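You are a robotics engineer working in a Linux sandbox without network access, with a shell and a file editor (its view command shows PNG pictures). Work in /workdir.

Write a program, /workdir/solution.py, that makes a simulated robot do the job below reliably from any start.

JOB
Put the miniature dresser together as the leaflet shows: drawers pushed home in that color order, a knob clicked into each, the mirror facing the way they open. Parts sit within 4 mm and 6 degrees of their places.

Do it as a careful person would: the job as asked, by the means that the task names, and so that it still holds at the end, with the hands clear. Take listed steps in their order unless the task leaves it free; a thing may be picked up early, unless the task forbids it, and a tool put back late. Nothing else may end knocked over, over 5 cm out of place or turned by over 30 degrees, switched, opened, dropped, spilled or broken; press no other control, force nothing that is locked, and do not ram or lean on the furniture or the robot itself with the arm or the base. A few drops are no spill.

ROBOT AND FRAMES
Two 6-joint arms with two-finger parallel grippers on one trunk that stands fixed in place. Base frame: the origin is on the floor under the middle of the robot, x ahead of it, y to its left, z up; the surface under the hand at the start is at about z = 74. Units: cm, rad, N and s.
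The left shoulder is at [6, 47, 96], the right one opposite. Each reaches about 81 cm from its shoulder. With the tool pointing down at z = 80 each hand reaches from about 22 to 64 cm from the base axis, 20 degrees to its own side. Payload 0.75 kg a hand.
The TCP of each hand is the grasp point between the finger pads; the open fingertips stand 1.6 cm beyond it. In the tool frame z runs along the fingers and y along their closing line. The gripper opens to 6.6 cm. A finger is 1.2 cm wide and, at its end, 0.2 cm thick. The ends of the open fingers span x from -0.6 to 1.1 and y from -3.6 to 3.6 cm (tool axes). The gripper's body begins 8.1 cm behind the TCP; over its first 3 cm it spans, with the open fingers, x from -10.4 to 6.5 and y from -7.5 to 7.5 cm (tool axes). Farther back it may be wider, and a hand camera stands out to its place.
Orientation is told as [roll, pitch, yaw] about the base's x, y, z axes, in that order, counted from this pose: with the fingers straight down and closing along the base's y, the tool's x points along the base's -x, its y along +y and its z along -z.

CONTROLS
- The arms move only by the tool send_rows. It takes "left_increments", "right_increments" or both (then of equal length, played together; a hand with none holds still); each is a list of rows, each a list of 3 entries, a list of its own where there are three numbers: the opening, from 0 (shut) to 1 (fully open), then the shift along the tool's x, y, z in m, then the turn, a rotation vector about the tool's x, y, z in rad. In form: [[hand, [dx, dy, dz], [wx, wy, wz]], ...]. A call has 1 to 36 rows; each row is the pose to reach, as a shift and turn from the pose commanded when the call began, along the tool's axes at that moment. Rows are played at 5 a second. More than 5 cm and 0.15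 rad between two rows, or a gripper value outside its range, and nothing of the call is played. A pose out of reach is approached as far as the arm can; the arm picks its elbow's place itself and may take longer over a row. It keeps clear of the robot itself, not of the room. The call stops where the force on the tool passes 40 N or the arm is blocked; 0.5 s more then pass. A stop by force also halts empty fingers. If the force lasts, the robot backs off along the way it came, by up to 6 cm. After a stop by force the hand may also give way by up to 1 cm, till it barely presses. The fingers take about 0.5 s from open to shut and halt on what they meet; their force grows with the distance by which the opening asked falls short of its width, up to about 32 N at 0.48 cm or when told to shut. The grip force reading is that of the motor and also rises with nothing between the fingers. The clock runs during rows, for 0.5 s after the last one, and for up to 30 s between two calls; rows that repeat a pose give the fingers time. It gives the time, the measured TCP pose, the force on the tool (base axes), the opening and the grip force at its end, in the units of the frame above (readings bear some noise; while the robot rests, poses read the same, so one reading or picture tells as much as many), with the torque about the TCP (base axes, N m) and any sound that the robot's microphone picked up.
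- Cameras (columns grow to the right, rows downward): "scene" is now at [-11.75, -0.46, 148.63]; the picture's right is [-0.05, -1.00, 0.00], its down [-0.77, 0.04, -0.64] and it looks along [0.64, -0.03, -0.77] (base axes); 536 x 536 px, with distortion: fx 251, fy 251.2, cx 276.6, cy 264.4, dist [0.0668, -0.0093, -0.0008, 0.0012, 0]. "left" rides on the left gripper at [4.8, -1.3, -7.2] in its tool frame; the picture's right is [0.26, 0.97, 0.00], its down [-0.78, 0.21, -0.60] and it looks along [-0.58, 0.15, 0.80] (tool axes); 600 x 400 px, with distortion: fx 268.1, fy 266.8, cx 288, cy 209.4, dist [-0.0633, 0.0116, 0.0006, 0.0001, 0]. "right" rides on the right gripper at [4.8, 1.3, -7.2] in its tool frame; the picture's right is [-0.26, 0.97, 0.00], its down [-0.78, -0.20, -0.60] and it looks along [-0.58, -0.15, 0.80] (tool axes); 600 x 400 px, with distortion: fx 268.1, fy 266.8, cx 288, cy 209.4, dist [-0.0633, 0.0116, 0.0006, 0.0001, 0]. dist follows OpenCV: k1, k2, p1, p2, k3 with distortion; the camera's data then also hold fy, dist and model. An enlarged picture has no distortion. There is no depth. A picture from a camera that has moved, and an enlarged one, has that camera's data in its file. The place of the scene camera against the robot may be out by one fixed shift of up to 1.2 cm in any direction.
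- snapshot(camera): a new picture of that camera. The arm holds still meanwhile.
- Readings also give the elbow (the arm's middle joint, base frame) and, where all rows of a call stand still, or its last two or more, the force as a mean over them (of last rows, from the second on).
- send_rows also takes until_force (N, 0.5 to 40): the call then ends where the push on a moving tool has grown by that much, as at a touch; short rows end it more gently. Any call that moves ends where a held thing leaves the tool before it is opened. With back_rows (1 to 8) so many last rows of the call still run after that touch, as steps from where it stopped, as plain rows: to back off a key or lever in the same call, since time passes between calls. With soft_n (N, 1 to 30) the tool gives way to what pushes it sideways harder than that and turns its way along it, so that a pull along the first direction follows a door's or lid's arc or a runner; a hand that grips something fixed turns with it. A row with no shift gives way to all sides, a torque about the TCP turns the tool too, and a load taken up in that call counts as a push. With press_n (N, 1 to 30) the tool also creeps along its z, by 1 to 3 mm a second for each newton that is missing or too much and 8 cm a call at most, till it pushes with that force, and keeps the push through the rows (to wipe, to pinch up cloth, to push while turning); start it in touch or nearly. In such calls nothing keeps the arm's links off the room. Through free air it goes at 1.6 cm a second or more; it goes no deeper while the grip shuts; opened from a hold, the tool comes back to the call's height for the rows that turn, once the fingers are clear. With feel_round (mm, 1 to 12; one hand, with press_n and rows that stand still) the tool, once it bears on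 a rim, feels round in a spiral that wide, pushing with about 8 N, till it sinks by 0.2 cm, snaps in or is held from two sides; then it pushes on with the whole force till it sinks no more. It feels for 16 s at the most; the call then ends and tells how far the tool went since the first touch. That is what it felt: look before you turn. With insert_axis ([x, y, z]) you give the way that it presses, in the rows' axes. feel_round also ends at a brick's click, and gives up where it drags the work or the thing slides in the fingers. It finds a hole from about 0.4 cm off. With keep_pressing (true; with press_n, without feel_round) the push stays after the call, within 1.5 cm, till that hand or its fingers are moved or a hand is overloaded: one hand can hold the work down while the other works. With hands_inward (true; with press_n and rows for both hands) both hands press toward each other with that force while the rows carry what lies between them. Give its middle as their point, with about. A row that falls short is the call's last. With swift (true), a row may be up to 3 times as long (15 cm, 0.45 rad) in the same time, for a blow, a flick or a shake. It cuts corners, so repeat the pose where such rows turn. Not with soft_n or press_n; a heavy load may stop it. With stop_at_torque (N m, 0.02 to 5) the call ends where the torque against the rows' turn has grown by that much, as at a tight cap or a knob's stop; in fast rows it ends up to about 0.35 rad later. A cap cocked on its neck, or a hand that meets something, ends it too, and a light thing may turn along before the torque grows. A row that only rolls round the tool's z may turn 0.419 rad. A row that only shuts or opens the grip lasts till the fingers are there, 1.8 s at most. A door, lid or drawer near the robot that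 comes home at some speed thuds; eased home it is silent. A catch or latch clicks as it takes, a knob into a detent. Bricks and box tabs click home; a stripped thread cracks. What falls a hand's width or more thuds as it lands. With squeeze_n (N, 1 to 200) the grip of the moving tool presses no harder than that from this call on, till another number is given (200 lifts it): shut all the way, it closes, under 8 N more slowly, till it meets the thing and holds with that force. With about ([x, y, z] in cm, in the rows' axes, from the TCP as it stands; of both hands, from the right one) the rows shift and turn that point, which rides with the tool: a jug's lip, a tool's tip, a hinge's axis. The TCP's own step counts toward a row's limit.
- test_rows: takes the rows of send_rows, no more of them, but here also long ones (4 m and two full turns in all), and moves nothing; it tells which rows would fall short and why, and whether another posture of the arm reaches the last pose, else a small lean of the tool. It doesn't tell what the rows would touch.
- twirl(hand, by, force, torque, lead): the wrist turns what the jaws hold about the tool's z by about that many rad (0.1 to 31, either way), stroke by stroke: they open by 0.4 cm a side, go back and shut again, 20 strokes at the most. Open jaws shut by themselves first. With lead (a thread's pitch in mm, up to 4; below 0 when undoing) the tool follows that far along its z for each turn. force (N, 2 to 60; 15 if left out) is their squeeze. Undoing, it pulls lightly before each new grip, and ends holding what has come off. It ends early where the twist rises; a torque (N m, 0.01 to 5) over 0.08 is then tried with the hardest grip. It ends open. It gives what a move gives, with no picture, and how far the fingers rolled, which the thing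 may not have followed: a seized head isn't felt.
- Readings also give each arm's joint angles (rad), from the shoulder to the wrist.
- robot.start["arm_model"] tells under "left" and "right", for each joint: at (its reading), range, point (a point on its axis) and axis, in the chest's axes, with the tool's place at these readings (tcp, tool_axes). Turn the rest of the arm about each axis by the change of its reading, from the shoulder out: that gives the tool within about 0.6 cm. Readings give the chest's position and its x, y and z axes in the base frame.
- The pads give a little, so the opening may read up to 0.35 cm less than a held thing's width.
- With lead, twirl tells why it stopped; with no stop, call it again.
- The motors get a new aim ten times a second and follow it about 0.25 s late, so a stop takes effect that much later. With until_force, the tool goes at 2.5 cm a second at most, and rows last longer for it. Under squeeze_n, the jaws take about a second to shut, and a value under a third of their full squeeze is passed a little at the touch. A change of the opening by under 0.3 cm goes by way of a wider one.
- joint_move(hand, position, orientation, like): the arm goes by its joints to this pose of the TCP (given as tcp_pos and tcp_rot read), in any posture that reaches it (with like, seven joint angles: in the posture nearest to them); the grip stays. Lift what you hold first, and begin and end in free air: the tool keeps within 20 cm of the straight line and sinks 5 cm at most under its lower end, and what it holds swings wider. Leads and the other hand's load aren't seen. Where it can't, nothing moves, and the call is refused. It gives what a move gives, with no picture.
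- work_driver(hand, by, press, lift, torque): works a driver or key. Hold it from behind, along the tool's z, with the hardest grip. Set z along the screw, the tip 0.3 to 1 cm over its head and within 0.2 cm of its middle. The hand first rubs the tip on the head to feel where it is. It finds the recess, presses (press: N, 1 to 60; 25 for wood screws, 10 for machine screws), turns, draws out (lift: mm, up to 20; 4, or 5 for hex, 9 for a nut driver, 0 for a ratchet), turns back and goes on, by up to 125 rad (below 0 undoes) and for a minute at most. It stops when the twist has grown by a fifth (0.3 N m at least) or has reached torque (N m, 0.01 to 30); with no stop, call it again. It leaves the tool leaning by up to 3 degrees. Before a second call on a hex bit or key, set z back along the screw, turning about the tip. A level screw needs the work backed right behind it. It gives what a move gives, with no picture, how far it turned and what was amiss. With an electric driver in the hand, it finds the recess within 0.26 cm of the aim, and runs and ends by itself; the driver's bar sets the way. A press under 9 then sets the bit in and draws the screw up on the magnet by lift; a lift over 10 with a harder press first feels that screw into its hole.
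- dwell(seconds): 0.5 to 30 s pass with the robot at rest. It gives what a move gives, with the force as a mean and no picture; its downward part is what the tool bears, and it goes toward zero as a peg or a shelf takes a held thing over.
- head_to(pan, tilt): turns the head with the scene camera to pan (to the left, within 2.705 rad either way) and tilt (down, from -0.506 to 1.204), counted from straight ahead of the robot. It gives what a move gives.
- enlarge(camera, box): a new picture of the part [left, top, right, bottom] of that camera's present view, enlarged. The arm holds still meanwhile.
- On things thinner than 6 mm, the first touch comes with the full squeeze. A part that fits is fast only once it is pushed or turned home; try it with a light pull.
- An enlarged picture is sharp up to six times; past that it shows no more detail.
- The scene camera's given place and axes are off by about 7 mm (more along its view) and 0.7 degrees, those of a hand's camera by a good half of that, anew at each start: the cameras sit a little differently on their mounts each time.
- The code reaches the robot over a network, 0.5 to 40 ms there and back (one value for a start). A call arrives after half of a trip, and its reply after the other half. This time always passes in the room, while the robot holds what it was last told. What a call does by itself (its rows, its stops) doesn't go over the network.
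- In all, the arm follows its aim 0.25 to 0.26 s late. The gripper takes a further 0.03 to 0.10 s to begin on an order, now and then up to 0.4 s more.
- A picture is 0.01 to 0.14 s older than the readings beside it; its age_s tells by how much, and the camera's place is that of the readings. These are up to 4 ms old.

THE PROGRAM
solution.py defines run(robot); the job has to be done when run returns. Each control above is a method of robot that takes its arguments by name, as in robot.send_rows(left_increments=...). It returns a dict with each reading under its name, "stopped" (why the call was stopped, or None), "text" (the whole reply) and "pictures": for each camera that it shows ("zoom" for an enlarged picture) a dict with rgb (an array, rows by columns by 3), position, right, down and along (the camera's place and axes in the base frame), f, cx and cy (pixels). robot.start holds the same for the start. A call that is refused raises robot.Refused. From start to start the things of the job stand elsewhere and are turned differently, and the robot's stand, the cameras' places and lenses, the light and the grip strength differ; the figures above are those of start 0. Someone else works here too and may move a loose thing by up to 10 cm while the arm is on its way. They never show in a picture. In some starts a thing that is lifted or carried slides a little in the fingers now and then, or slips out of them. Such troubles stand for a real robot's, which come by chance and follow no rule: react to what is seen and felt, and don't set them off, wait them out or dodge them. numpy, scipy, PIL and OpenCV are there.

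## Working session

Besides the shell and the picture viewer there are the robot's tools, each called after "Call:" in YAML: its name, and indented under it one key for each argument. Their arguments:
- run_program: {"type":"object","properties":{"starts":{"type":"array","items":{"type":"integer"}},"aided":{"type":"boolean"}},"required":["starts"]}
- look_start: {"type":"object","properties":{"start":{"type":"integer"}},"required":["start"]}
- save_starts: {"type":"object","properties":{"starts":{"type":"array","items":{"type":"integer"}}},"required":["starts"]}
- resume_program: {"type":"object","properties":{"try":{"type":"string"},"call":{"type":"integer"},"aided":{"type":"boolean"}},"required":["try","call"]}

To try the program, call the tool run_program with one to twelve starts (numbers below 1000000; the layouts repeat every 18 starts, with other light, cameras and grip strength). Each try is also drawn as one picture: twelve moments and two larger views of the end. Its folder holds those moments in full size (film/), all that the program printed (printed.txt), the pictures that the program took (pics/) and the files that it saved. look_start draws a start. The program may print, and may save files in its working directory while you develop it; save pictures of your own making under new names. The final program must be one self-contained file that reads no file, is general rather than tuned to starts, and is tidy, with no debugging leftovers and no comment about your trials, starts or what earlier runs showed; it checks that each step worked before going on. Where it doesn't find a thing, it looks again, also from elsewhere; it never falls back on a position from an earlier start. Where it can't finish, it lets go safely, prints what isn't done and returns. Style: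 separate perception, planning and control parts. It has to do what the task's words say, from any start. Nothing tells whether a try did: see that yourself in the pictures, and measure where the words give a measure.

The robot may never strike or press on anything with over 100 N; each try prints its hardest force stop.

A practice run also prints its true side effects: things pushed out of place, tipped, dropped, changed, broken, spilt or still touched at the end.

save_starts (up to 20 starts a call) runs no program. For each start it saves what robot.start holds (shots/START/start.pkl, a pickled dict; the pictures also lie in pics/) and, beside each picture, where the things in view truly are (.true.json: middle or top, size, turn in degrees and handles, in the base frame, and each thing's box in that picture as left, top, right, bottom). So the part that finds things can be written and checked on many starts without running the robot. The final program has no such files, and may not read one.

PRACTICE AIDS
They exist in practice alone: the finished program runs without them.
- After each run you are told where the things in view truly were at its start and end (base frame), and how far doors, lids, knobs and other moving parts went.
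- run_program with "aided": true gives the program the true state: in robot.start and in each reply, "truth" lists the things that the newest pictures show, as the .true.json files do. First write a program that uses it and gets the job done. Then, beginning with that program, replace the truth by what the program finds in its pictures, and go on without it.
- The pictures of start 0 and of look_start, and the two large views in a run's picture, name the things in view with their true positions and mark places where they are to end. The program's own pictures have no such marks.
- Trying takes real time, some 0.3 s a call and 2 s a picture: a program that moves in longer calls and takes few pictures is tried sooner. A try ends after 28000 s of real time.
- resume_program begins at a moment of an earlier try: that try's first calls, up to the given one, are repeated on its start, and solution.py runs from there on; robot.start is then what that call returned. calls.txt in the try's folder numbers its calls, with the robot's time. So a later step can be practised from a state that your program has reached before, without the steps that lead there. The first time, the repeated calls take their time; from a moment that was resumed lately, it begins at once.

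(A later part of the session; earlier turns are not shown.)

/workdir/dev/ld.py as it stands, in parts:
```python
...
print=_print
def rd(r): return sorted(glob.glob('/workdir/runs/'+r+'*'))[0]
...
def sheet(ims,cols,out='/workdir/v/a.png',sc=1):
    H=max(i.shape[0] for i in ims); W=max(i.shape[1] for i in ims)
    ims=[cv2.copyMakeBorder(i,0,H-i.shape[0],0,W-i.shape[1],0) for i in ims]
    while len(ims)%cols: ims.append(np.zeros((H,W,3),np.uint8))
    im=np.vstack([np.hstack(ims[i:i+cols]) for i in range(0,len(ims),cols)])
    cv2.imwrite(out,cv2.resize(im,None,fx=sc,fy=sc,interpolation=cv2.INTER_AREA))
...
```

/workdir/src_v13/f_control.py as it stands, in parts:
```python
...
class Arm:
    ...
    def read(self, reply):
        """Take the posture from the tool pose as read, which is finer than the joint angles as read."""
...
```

```bash
cd /workdir; cat > dev/t106.py <<'E'
exec(open('/workdir/dev/ld.py').read())
for r,ns in (('030_start65',(338,373,384,417,454,467,785)),('030_start55',(327,365,376,409,751,762,878))):
    log=pickle.load(open(rd(r)+'/log.pkl','rb'))[1]
    for m,name,kw,rep in log:
        if m in ns:
            T=rep.get('truth') or ()
            c=[t for t in T if 'miniature' in t['name']][0]
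            print(r,m,c['centre'],c['yaw'],[(t['name'][:5],round(c['centre'][0]-t['centre'][0],1),round(c['centre'][1]-t['centre'][1],1),t['centre'][2],t['yaw']) for t in sorted(T,key=lambda t:t['centre'][2]) if ('shelf' in t['name'] or 'cream' in t['name'])])
ims=[cv2.imread(rd(r)+'/f%04d.jpg'%n) for r,n in (('030_start65',373),('030_start55',365))]
raw=[]
for r,n in (('030_start65',373),('030_start55',365)):
    b,pics,truth=pickle.load(open(f'{rd(r)}/s{n:04d}.pk','rb')); raw.append(np.clip(cv2.imdecode(pics[-1]['rgb'],1)[...,::-1]*1.3,0,255).astype(np.uint8))
sheet([i[60:400,60:480] for i in ims+raw],2,sc=1.5)
E
OMP_NUM_THREADS=1 python dev/t106.py
```

```text
030_start65 338 [44.8, 2.8, 85.7] -91.0 [('cream', 4.9, -12.5, 78.4, 29.0), ('shelf', 0.3, 0.0, 82.7, -91.0), ('shelf', 0.3, 0.0, 87.4, -91.0), ('shelf', 0.3, 0.0, 92.1, -91.0)]
030_start65 373 [44.9, 2.9, 85.7] -93.0 [('shelf', 0.3, 0.0, 82.7, -93.0), ('shelf', 0.3, -0.1, 87.4, -93.0), ('shelf', 0.2, 0.0, 92.1, -93.0), ('cream', 0.3, 0.1, 94.4, -93.0)]
030_start65 384 [44.9, 2.9, 85.7] -93.0 [('shelf', 0.3, 0.0, 82.7, -93.0), ('shelf', 0.3, 0.0, 87.4, -93.0), ('shelf', 0.2, 0.0, 92.1, -93.0), ('cream', 0.3, 0.1, 94.4, -93.0)]
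030_start65 417 [44.9, 2.9, 85.7] -93.0 [('shelf', 0.3, 0.0, 82.7, -93.0), ('shelf', 0.3, 0.0, 87.4, -93.0), ('shelf', 0.2, 0.0, 92.1, -93.0), ('cream', 0.3, 0.1, 94.4, -93.0)]
030_start65 454 [44.9, 2.9, 85.7] -92.0 [('shelf', 0.3, 0.0, 82.7, -92.0), ('shelf', 0.2, 0.0, 87.4, -92.0), ('shelf', 0.7, 0.0, 92.1, -93.0), ('cream', 0.9, 0.1, 94.4, -93.0)]
030_start65 467 [44.9, 2.9, 85.7] -92.0 [('shelf', 0.3, 0.0, 82.7, -92.0), ('shelf', 0.2, 0.0, 87.4, -92.0), ('shelf', 0.7, 0.0, 92.1, -93.0), ('cream', 0.2, 0.1, 94.4, -92.0)]
030_start65 785 [45.9, 2.4, 85.7] -90.0 [('shelf', 0.2, 0.0, 82.7, -90.0), ('shelf', 0.3, 0.0, 87.4, -90.0), ('shelf', 0.8, 0.0, 92.1, -91.0), ('cream', 0.2, -0.1, 94.4, -91.0)]
030_start55 327 [45.2, -2.2, 85.7] -90.0 [('shelf', 0.2, -0.1, 82.7, 90.0), ('shelf', 0.2, -0.1, 87.4, -90.0), ('shelf', 0.2, 0.0, 92.1, -90.0), ('cream', 0.3, 0.1, 94.4, -91.0)]
030_start55 365 [45.3, -2.2, 85.7] -90.0 [('shelf', 0.3, 0.0, 82.7, 90.0), ('shelf', 0.3, 0.0, 87.4, -90.0), ('shelf', 0.4, 0.0, 92.1, -90.0), ('cream', 0.4, 0.1, 94.4, -91.0)]
030_start55 376 [45.3, -2.2, 85.7] -90.0 [('shelf', 0.3, 0.0, 82.7, 90.0), ('shelf', 0.3, 0.0, 87.4, -90.0), ('shelf', 0.4, 0.0, 92.1, -90.0), ('cream', 0.4, 0.1, 94.4, -91.0)]
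030_start55 409 [45.3, -2.2, 85.7] -90.0 [('shelf', 0.2, 0.0, 82.7, 90.0), ('shelf', 0.2, -0.1, 87.4, -90.0), ('shelf', 0.3, 0.0, 92.1, -90.0), ('cream', 0.4, 0.0, 94.4, -91.0)]
030_start55 751 [46.3, -2.7, 85.7] -88.0 [('shelf', 0.2, -0.1, 82.7, 92.0), ('shelf', 0.3, -0.1, 87.4, -88.0), ('shelf', 0.4, -0.1, 92.1, -88.0), ('cream', 0.5, 0.0, 94.4, -89.0)]
030_start55 762 [46.3, -2.7, 85.7] -88.0 [('shelf', 0.2, -0.1, 82.7, 92.0), ('shelf', 0.3, -0.1, 87.4, -88.0), ('shelf', 0.2, -0.1, 92.1, -88.0), ('cream', 0.2, -0.1, 94.4, -88.0)]
030_start55 878 [46.4, -2.8, 85.7] -87.0 [('shelf', 0.3, -0.1, 82.7, 93.0), ('shelf', 0.3, -0.1, 87.4, -87.0), ('shelf', 0.3, -0.1, 92.1, -87.0), ('cream', 0.3, -0.1, 94.4, -87.0)]
```

View /workdir/v/a.png

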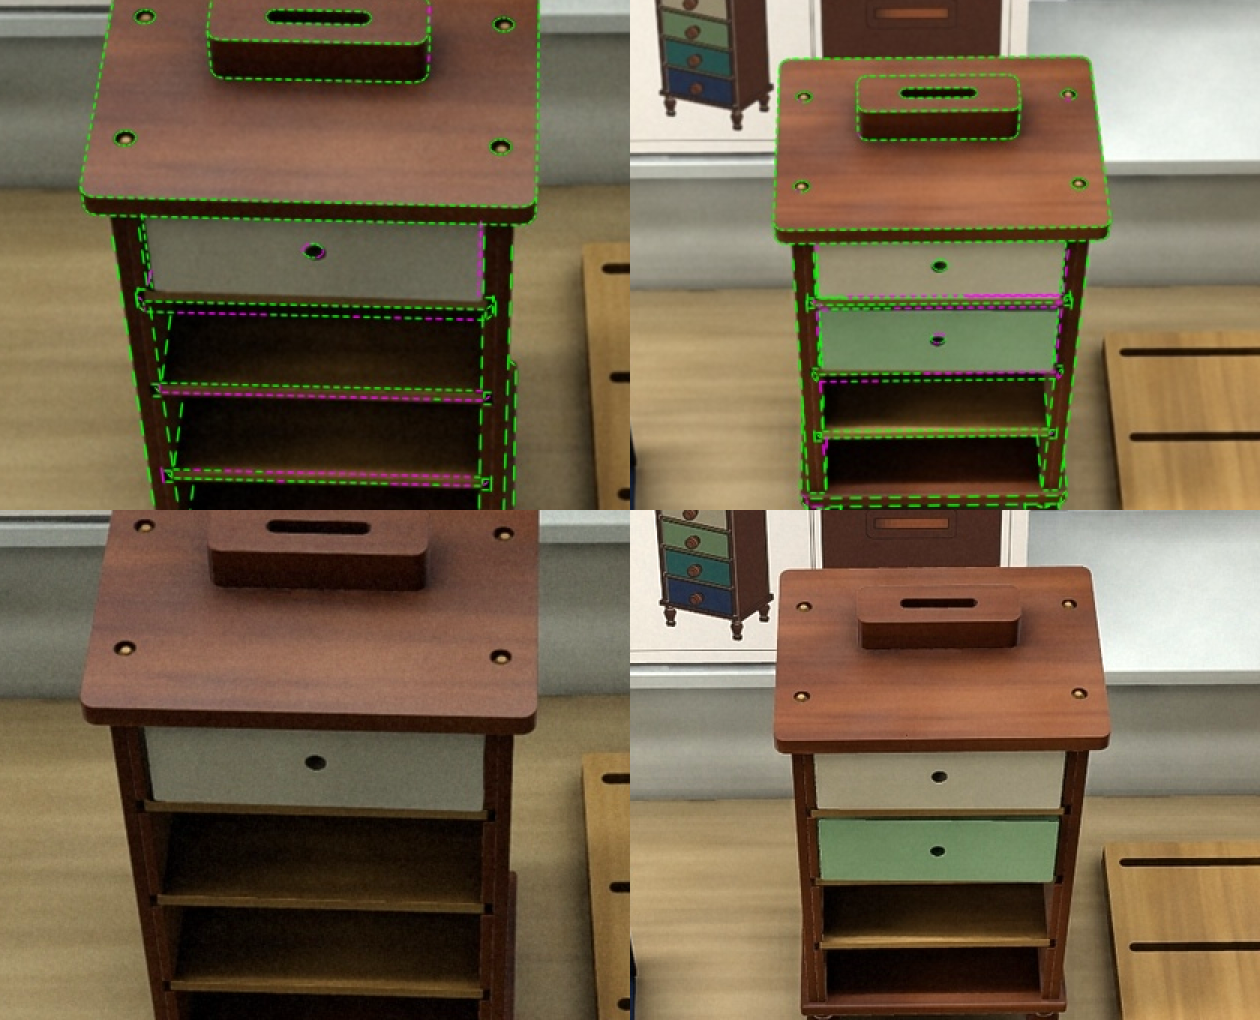

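```bash
cd /workdir; awk '/^== 11 fit the green/{f=1} /^== 10 fit the cream drawer  #454/{f=0} f' runs/030_start65/trace.txt | cut -c1-150; cat > dev/t107.py <<'E'
exec(open('/workdir/dev/ld.py').read())
r=sys.argv[1]; a,b=int(sys.argv[2]),int(sys.argv[3])
log=pickle.load(open(rd(r)+'/log.pkl','rb'))[1]
for m,name,kw,rep in log:
    if a<=m<=b and name=='send_rows':
        T=rep.get('truth') or (); side=[k for k in kw if 'incr' in k][0].split('_')[0]
        c=[t for t in T if 'miniature' in t['name']][0]
        print(m,side[0],len(kw[side+'_increments']),rep[side+'_tcp_pos'],rep[side+'_ft_force'],c['centre'],c['yaw'],c['tilt'],[(t['name'][:2],round(c['centre'][0]-t['centre'][0],1),t['tilt']) for t in sorted(T,key=lambda t:t['centre'][2]) if ('shelf' in t['name'] or 'drawer' in t['name']) and t['centre'][2]>85],rep.get('heard') or '')
E
OMP_NUM_THREADS=1 python dev/t107.py 030_start65 428 448
```

```text
== 11 fit the green drawer  #417 t=699 real=1336
   plan green left last=True from [46. 32. 82.] along [ 0.12 -0.49 -0.86] to [36.  5. 90.] along [ 0.85 -0.53 -0.08] cam [-0.52 -0.85  0.05] 2.1s
   #419 look l 0.87/327 hand 0.07 0.2 | green q0.98 0.06 0.3  2.3s 
   #422 fingers (0,) -> 3.85
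   #428 look l 0.76/297 0.85/566 hand 0.07 0.1 | green q0.79 0.18 1.5 | carcass q0.79 0.03 0.1  4.3s 
        seen [ 0.19 -0.1  11.7  -1.65 -0.15  0.3 ]
   #429 guide [ 0.02  0.16 10.2  -0.21 -0.22 -0.09] [-2.9, 5.6, 4.9] w3.85
   #431 look l 0.79/302 0.85/582 hand 0.01 0.1 | green q0.80 0.01 0.0 | carcass q0.80 0.05 0.2  5.3s 
        seen [ 0.01  0.15 10.18 -0.18 -0.22  0.01]
   #432 guide [ 0.05  0.24  9.21  0.08 -0.1  -0.  ] [-3.2, 7.2, 4.7] w3.85
   #433 guide [ 0.2   0.3   7.55 -0.07 -0.07  0.57] [1.3, -3.7, -7.8] w3.85
   #435 look l 0.76/334 0.80/590 hand 0.07 0.1 | green q0.72 0.01 0.2 | carcass q0.81 0.06 0.1  2.7s 
        seen [ 0.16  0.32  7.55 -0.24  0.14  0.48]
   #436 guide [ 0.13  0.01  3.57  0.1  -0.2   0.11] [-4.5, 5.6, 5.1] w3.85
   #438 look l 0.74/347 0.81/540 hand 0.07 0.3 | green q0.74 0.11 0.5 | carcass q0.79 0.07 0.1  4.9s 
        seen [ 0.25  0.09  3.61 -0.   -0.91  0.33]
   #439 fingers (5.8,) -> 5.77
   #443 look l 0.71/293 0.83/634 hand 0.06 0.4 | green q0.83 0.17 0.4 | carcass q0.78 0.04 0.1  3.5s 
   #448 look l 0.71/287 0.80/571 hand 0.01 0.3 | green q0.92 0.25 0.5 | carcass q0.76 0.05 0.2  3.6s 
   #454 front ['shelf 0.57', 'cream 0.67']
   #454 survey missing [] moved [] 7.4s
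429 l 5 [32.42, 5.27, 90.42] [-2.9, 5.6, 4.9] [44.9, 2.9, 85.7] -93.0 0 [('sh', 0.3, 180), ('gr', 10.3, 90), ('sh', 0.2, 180), ('cr', 0.3, 90)] 
432 l 5 [33.38, 5.18, 90.47] [-3.2, 7.2, 4.7] [44.9, 2.9, 85.7] -93.0 0 [('sh', 0.3, 180), ('gr', 9.4, 90), ('sh', 0.2, 180), ('cr', 0.3, 90)] 
433 l 29 [35.03, 4.96, 90.54] [1.3, -3.7, -7.8] [44.9, 2.9, 85.7] -93.0 0 [('sh', 0.3, 180), ('gr', 7.7, 90), ('sh', 0.3, 180), ('cr', 0.3, 90)] 
436 l 10 [39.0, 4.88, 90.2] [-4.5, 5.6, 5.1] [44.9, 2.9, 85.7] -93.0 0 [('sh', 0.3, 180), ('gr', 3.8, 91), ('sh', 0.2, 180), ('cr', 0.3, 90)] 
439 l 1 [39.13, 4.94, 90.21] [-3.8, 5.9, 3.4] [44.9, 2.9, 85.7] -93.0 0 [('sh', 0.3, 180), ('gr', 3.7, 90), ('sh', 0.2, 180), ('cr', 0.3, 90)] 
440 l 4 [35.31, 7.29, 90.65] [4.2, -6.0, -7.2] [44.9, 2.9, 85.7] -93.0 0 [('sh', 0.3, 180), ('gr', 3.7, 90), ('sh', 0.2, 180), ('cr', 0.3, 90)] 
441 l 10 [33.58, 5.3, 89.53] [0.6, 7.5, 4.8] [44.9, 2.9, 85.7] -93.0 0 [('sh', 0.3, 180), ('gr', 3.7, 90), ('sh', 0.2, 180), ('cr', 0.3, 90)] 
444 l 2 [35.25, 5.35, 89.2] [-3.0, 7.4, 4.7] [44.9, 2.9, 85.7] -93.0 0 [('sh', 0.3, 180), ('gr', 3.7, 90), ('sh', 0.2, 180), ('cr', 0.3, 90)] 
445 l 36 [39.24, 5.13, 89.49] [4.7, -5.2, -6.9] [44.9, 2.9, 85.7] -92.0 0 [('sh', 0.2, 180), ('gr', 0.3, 90), ('sh', 0.7, 180), ('cr', 0.9, 90)] 
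446 l 12 [36.61, 5.24, 89.53] [3.0, -8.2, -7.6] [44.9, 2.9, 85.7] -92.0 0 [('sh', 0.2, 180), ('gr', 0.3, 90), ('sh', 0.7, 180), ('cr', 0.9, 90)] 
```

```bash
cd /workdir; sed -n 1,112p src/a_geometry.py | grep -vE '^\s*$' | cut -c1-170; cat dev/ed.py; cat dev/build.py
```

```text
import copy
import itertools
import math
from contextlib import suppress
from functools import partial
import cv2
import numpy as np
from scipy.spatial import ConvexHull
from scipy.spatial.transform import Rotation
# ======================================================================================
# Geometry (centimetres and radians; poses are 4 x 4 matrices in the base frame)
# ======================================================================================
X, Y, Z = np.eye(3)
TABLE = 74.0
def unit(v):
    v = np.asarray(v, float)
    return v / (np.linalg.norm(v, axis=-1, keepdims=True) + 1e-12)
def norm(v):
    return float(np.linalg.norm(v))
def skew(v):
    return np.array([[0, -v[2], v[1]], [v[2], 0, -v[0]], [-v[1], v[0], 0]], float)
def turn(vector):
    """Rotation matrix of a rotation vector."""
    angle = norm(vector)
    if angle < 1e-12:
        return np.eye(3)
    k = skew(np.asarray(vector) / angle)
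    return np.eye(3) + math.sin(angle) * k + (1 - math.cos(angle)) * k @ k
def turn_vector(matrix):
    return cv2.Rodrigues(np.ascontiguousarray(matrix[:3, :3], float))[0].ravel()
def pose(rotation=None, position=(0, 0, 0)):
    matrix = np.eye(4)
    if rotation is not None:
        matrix[:3, :3] = rotation
    matrix[:3, 3] = position
    return matrix
def shift(x=0.0, y=0.0, z=0.0):
    return pose(None, (x, y, z))
def spin(axis, angle):
    return pose(turn(np.asarray(axis) * angle))
def inverse(matrix):
    return pose(matrix[:3, :3].T, -matrix[:3, :3].T @ matrix[:3, 3])
def trued(matrix):
    """The pose with the rounding errors of its rotation taken out."""
    u, _, v = np.linalg.svd(matrix[:3, :3])
    return pose(u @ v, matrix[:3, 3])
def apply(matrix, points):
    return np.asarray(points) @ matrix[:3, :3].T + matrix[:3, 3]
def frame(z_axis, x_hint, position=(0, 0, 0)):
    """Pose with this z axis and an x axis as near to the hint as can be."""
    z_axis = unit(z_axis)
    x_axis = unit(np.asarray(x_hint, float) - z_axis * np.dot(x_hint, z_axis))
    return pose(np.c_[x_axis, np.cross(z_axis, x_axis), z_axis], position)
def moved(matrix, step):
    """The pose shifted by step[:3] and turned about its own origin by step[3:] (base axes)."""
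    return pose(turn(step[3:]) @ matrix[:3, :3], matrix[:3, 3] + step[:3])
def difference(target, source):
    """The step for which moved(source, step) is the target."""
    return np.r_[target[:3, 3] - source[:3, 3], turn_vector(target[:3, :3] @ source[:3, :3].T)]
def gap(a, b):
    """Distance and angle between two poses."""
    step = difference(a, b)
    return norm(step[:3]), norm(step[3:])
def apply_each(matrices, points):
    """The same points (n, 3) under each of many poses: (..., n, 3)."""
    return np.einsum("...ij,nj->...ni", matrices[..., :3, :3], points) + matrices[..., None, :3, 3]
def line(start, end, step=1.5, turn_step=0.1):
    """Poses along the straight way from start (left out) to end."""
    delta = difference(end, start)
    count = max(1, math.ceil(max(norm(delta[:3]) / step, norm(delta[3:]) / turn_step)))
    return [moved(start, delta * k / count) for k in range(1, count + 1)]
def heading(vector):
    return math.atan2(vector[1], vector[0])
def sub(f,a,b,c=1):
    f='/workdir/'+(f if '/' in f else {'a':'src/a_geometry.py','b':'src/b_shapes.py','c':'src/c_vision.py','d':'src/d_finding.py','e':'src/e_planning.py','f':'src/f_control.py','g':'src/g_skills.py','h':'src/h_job.py','t':'dev/tail.py'}[f])
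    s=open(f).read(); assert s.count(a)>=1,('NOT FOUND',f,a); assert c==0 or s.count(a)==1,('MANY',f,a); open(f,'w').write(s.replace(a,b))
def cut(f,a,b,new):
    "replace from the start of a up to (not including) b"
    f='/workdir/'+(f if '/' in f else {'a':'src/a_geometry.py','b':'src/b_shapes.py','c':'src/c_vision.py','d':'src/d_finding.py','e':'src/e_planning.py','f':'src/f_control.py','g':'src/g_skills.py','h':'src/h_job.py','t':'dev/tail.py'}[f])
    s=open(f).read(); assert s.count(a)==1,('A',s.count(a),a); i=s.index(a); j=s.index(b,i+1) if b else len(s); open(f,'w').write(s[:i]+new+s[j:])
# usage: build.py final | build.py [stop=N] [from=RUN:STEP] [exp=file]
import sys,glob,base64,pickle
src=''.join(open(f).read() for f in sorted(glob.glob('/workdir/src/*.py')))
if sys.argv[1:]!=['final']:
    o=dict(a.split('=') for a in sys.argv[1:]); DEV={'quiet':1}
    if 'stop' in o: DEV['stop']=int(o['stop'])
    if 'from' in o:
        r,k=o['from'].split(':'); d=glob.glob('/workdir/runs/'+r+'*')[0]; b=open(f'{d}/c{int(k):02d}.pk','rb').read()
        DEV.update(state=base64.b64encode(b).decode(),first=int(o.get('first',k))); print('resume',d.split('/')[-1],'call',pickle.loads(b)[0])
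    src+=open('/workdir/dev/tail.py').read()+'DEV = %r\n'%DEV
    if 'exp' in o: src+=open(o['exp']).read()
compile(src,'solution.py','exec'); open('/workdir/solution.py','w').write(src)
```

```bash
cd /workdir; cat dev/dry.py; cat dev/off.py; cat dev/fuzz.py
```

```text
# dry run of the real Job on true layouts with a perfect robot and no cameras
exec(open('/workdir/dev/off.py').read())
LOG=[]
def play(self,aims,**k):
    rows,aims=self.rows(aims); self.q=aims[-1].copy(); self.aim=self.q.copy(); Arm.nrows+=len(rows)
    bad=~np.isfinite(strain(self.model,np.array(aims)))
    if bad.any(): LOG.append('!strain(%s)'%sys._getframe(3).f_code.co_name)
    if self.opening>0 or self.grip is None: self.width=self.opening
    if self.held is not None and self.held.shape is KNOB and self.held.world[2,3]>79 and sys._getframe(4).f_code.co_name=='click_in': self.snaps+=1
    self.place_frames()
Arm.nrows=0; Arm.play=play; Servos.lag=lambda s,q,w:np.zeros(6); Servos.learn=lambda *a:None; Arm.synchronise=lambda s:None
def fingers(self,o,squeeze=200):
    self.opening=o; self.width=sys._getframe(1).f_locals['grip'].width if o==0 else o; self.place_frames()
Arm.set_fingers=fingers
Eyes.look=lambda *a,**k:True; Eyes.survey=lambda s:None; Eyes.search_by_hand=lambda *a:None; Eyes.face_bench=lambda s:None
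Worker.get_ready=lambda s:setattr(s.eyes,"camera",Frame(shift(-11,0,148))); Worker.calibrate=lambda s,a:None
sd=Worker.sight_drawer
def sight_drawer(s,arm,d,seat,spread):
    if spread==.4: d.local=seat.frame.local
    return seat.offset(d)[2]
Worker.sight_drawer=sight_drawer
pl=Worker.plan
def GK(g): return {3.8:'',4.0:'s',4.1:'p',.4:'w%.1f'%apply(g.tool,PINCH)[2]}.get(g.width,'?')
def plan(s,part,*a,**k):
    t=time.time(); m=pl(s,part,*a,**k); dt=time.time()-t
    LOG.append(part.name[:2]+m.arm.side[0].upper()+(GK(m.grip) if part.shape in DRAWERS else '')+('' if m.last else '*')+('(%.0fs)'%dt if dt>8 else '')); return m
Worker.plan=plan
def dry(n,prep=None):
    job=make(n); job.robot.Refused=KeyError; S=job.scene; LOG.clear(); t=time.time(); Arm.nrows=0
    for k in S.knobs:
        if k not in S.known: k.put(holder_places(S.holder)[S.knobs.index(k)]); S.known.append(k)
    if prep: prep(job)
    job.MOST_SETBACKS=1; job.run()
    print(n,'site',job.site.x,job.site.y,' '.join(LOG),'rows',Arm.nrows,'%.0fs'%(time.time()-t),flush=True)
    return job
if __name__=='__main__':
    for n in map(int,sys.argv[1:]): dry(n)
# offline planning on true layouts
exec(open('/workdir/dev/ld.py').read())
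import copy
def truth_of(s):
    L=[t for f in sorted(glob.glob(f'/workdir/shots/{s}/pics/*.true.json')) for t in json.load(open(f))['things']]
    p=f'/workdir/runs/006_start{s}/survey.pkl'; out=[]
    if os.path.exists(p):
        t=pickle.load(open(p,'rb'))['truth']; L+=t if isinstance(t,list) else t['things']
    for t in L:
        if not any(u['name']==t['name'] and np.linalg.norm(np.array(u['centre'])-t['centre'])<1 for u in out): out.append(t)
    return out
class Fake:
    def __init__(s,n): s.start=pickle.load(open(f'/workdir/shots/{n}/start.pkl','rb'))
def park(W):
    for a in W.arms:
        a.q=a.motors.solve(pose(TOOL_DOWN,np.multiply(W.PARK,(1,-a.motors.sign,1))))[0]; a.aim=a.q.copy(); a.place_frames()
def make(n):
    job=Job(Fake(n)); S=job.scene; park(job.worker); knobs=iter(S.knobs)
    for t in truth_of(n):
        nm=t['name']; c=np.array(t['centre']); R=turn(Z*np.radians(t.get('yaw',0)))
        b=None
        if 'miniature' in nm:
            b=S.carcass
            if t['tilt']>45: R=R@turn(-X*np.radians(t['tilt']))
        elif 'dresser top' in nm: b=S.top
        elif 'drawer' in nm: b=[d for d in S.drawers if d.name in nm][0]; R=R@turn(-X*np.pi/2)
        elif 'copper knob' in nm:
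            b=next(knobs)
            if t['tilt']>170: R=R@turn(X*np.pi)
            elif t['tilt']>20: R=resting(KNOB,KNOB.stances[2][0],np.radians(t['yaw']),c)[:3,:3]
        elif 'mirror' in nm:
            b=S.mirror; S.rack.put(shift(c[0]+8.88,c[1],74)); S.holder.put(shift(c[0]+1.03,c[1]-14.5,74)); S.sill.put(shift(c[0]+8.88+14.6,c[1],74)); S.bench.put(shift(c[0]+8.88-20.5,0,74))
            for s,x in zip(S.shelves,RACK_SLOTS[1:]): s.put(S.rack.world@shift(x,0,.2+DEPTH/2)@spin(Z,-np.pi/2)@spin(X,-np.pi/2))
            S.known+=[S.rack,S.holder,S.sill,*S.shelves]
        if b: b.put(pose(R,c-R@b.shape.centre)); S.known.append(b)
    r=S.rack.world[:3,3]; C=S.CELLS
    S.bare=(C[...,0]>r[0]-19.8)&(C[...,0]<r[0]+15)&(C[...,1]>r[1]-25)&(Obstacles([S.rack,S.holder]).distance(np.insert(C,2,74.5,-1))>.8)
    S.clutter=[Frame(shift(r[0]+x,r[1]+y,74),None,Shape('clutter',[block((0,a),(0,b),(0,7.5),UNKNOWN)])) for x,y,a,b in ((-10,53,8,25),(1,57,11,22))]
    return job
# dry runs on random layouts, with one "someone moves a thing" event
exec(open('/workdir/dev/dry.py').read().split("if __name__")[0])
def fits(S,b,gap=0.7):
    o=[x for x in S.known+S.clutter if not x.under(b) and x is not S.bench]; p=skin([b],1.0); r=S.rack.world[:3,3]
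    return Obstacles(o).distance(p).min()>gap and p[:,0].min()>r[0]-19.5 and p[:,1].min()>r[1]-25 and p[:,0].max()<r[0]+15 and Obstacles([b]).distance(skin([x for x in o if x is not S.sill],1.5)).min()>gap
def scatter(job,rnd):
    S=job.scene; r=S.rack.world[:3,3]
    for b in S.drawers+S.knobs+[S.carcass,S.top]: S.known.remove(b)
    def drop(b,xs,ys,up,gap=0.7):
        for _ in range(3000):
            b.put(resting(b.shape,up,rnd.uniform(-np.pi,np.pi),r[:2]+(rnd.uniform(*xs),rnd.uniform(*ys))))
            if fits(S,b,gap): S.known.append(b); return
        raise KeyError
    drop(S.carcass,(-8,8),(14,22),Z); drop(S.top,(2,8),(-20,-14),Z,0.3)
    for d in S.drawers: drop(d,(-15,11),(14,53),d.shape.stances[0][0],1.2)
    for k in S.knobs: drop(k,(-17,13),(-22,24),KNOB.stances[rnd.choice([0]*12+[1,2])][0],1.2)
pinch0=Worker.pinch; EV={}
def pinch(s,arm,part,grip,base):
    EV['n']-=1
    if EV['n']==0 and part is base and part not in s.scene.shelves+[s.scene.mirror]:
        S=s.scene; w=part.world; rnd=EV['rnd']
        for _ in range(200):
            a=rnd.uniform(0,6.3); part.put(shift(*(rnd.uniform(4,10)*np.array([np.cos(a),np.sin(a)])))@w)
            if fits(S,part) and w[2,3]<74+part.shape.radius+4: LOG.append('<moved>'); raise Setback('moved')
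        part.put(w)
    return pinch0(s,arm,part,grip,base)
Worker.pinch=pinch
def fuzz(seed):
    rnd=np.random.default_rng(seed); EV.update(n=rnd.integers(1,20),rnd=rnd)
    job=make(int(rnd.integers(18))); job.robot.Refused=KeyError; S=job.scene; LOG.clear(); t=time.time()
    S.known+=[k for k in S.knobs if k not in S.known]
    try: scatter(job,rnd)
    except KeyError: return
    out=[]; globals()['print']=lambda *a,**k:out.append(str(a[0])[:70])
    job.MOST_SETBACKS=3
    try: job.run()
    except Exception: out.append(traceback.format_exc()[-600:])
    globals()['print']=_print
    print(seed,'OK ' if 'together' in out[-1] else 'BAD','site',job.site and (float(job.site.x),float(job.site.y)),' '.join(LOG),'%.0fs'%(time.time()-t),[o for o in dict.fromkeys(out[:-1]) if 'moved' not in o] or '',out[-1] if 'Error' in out[-1] else '',flush=True)
    return job
if __name__=='__main__':
    for n in range(int(sys.argv[1]),int(sys.argv[2])): fuzz(n)
```

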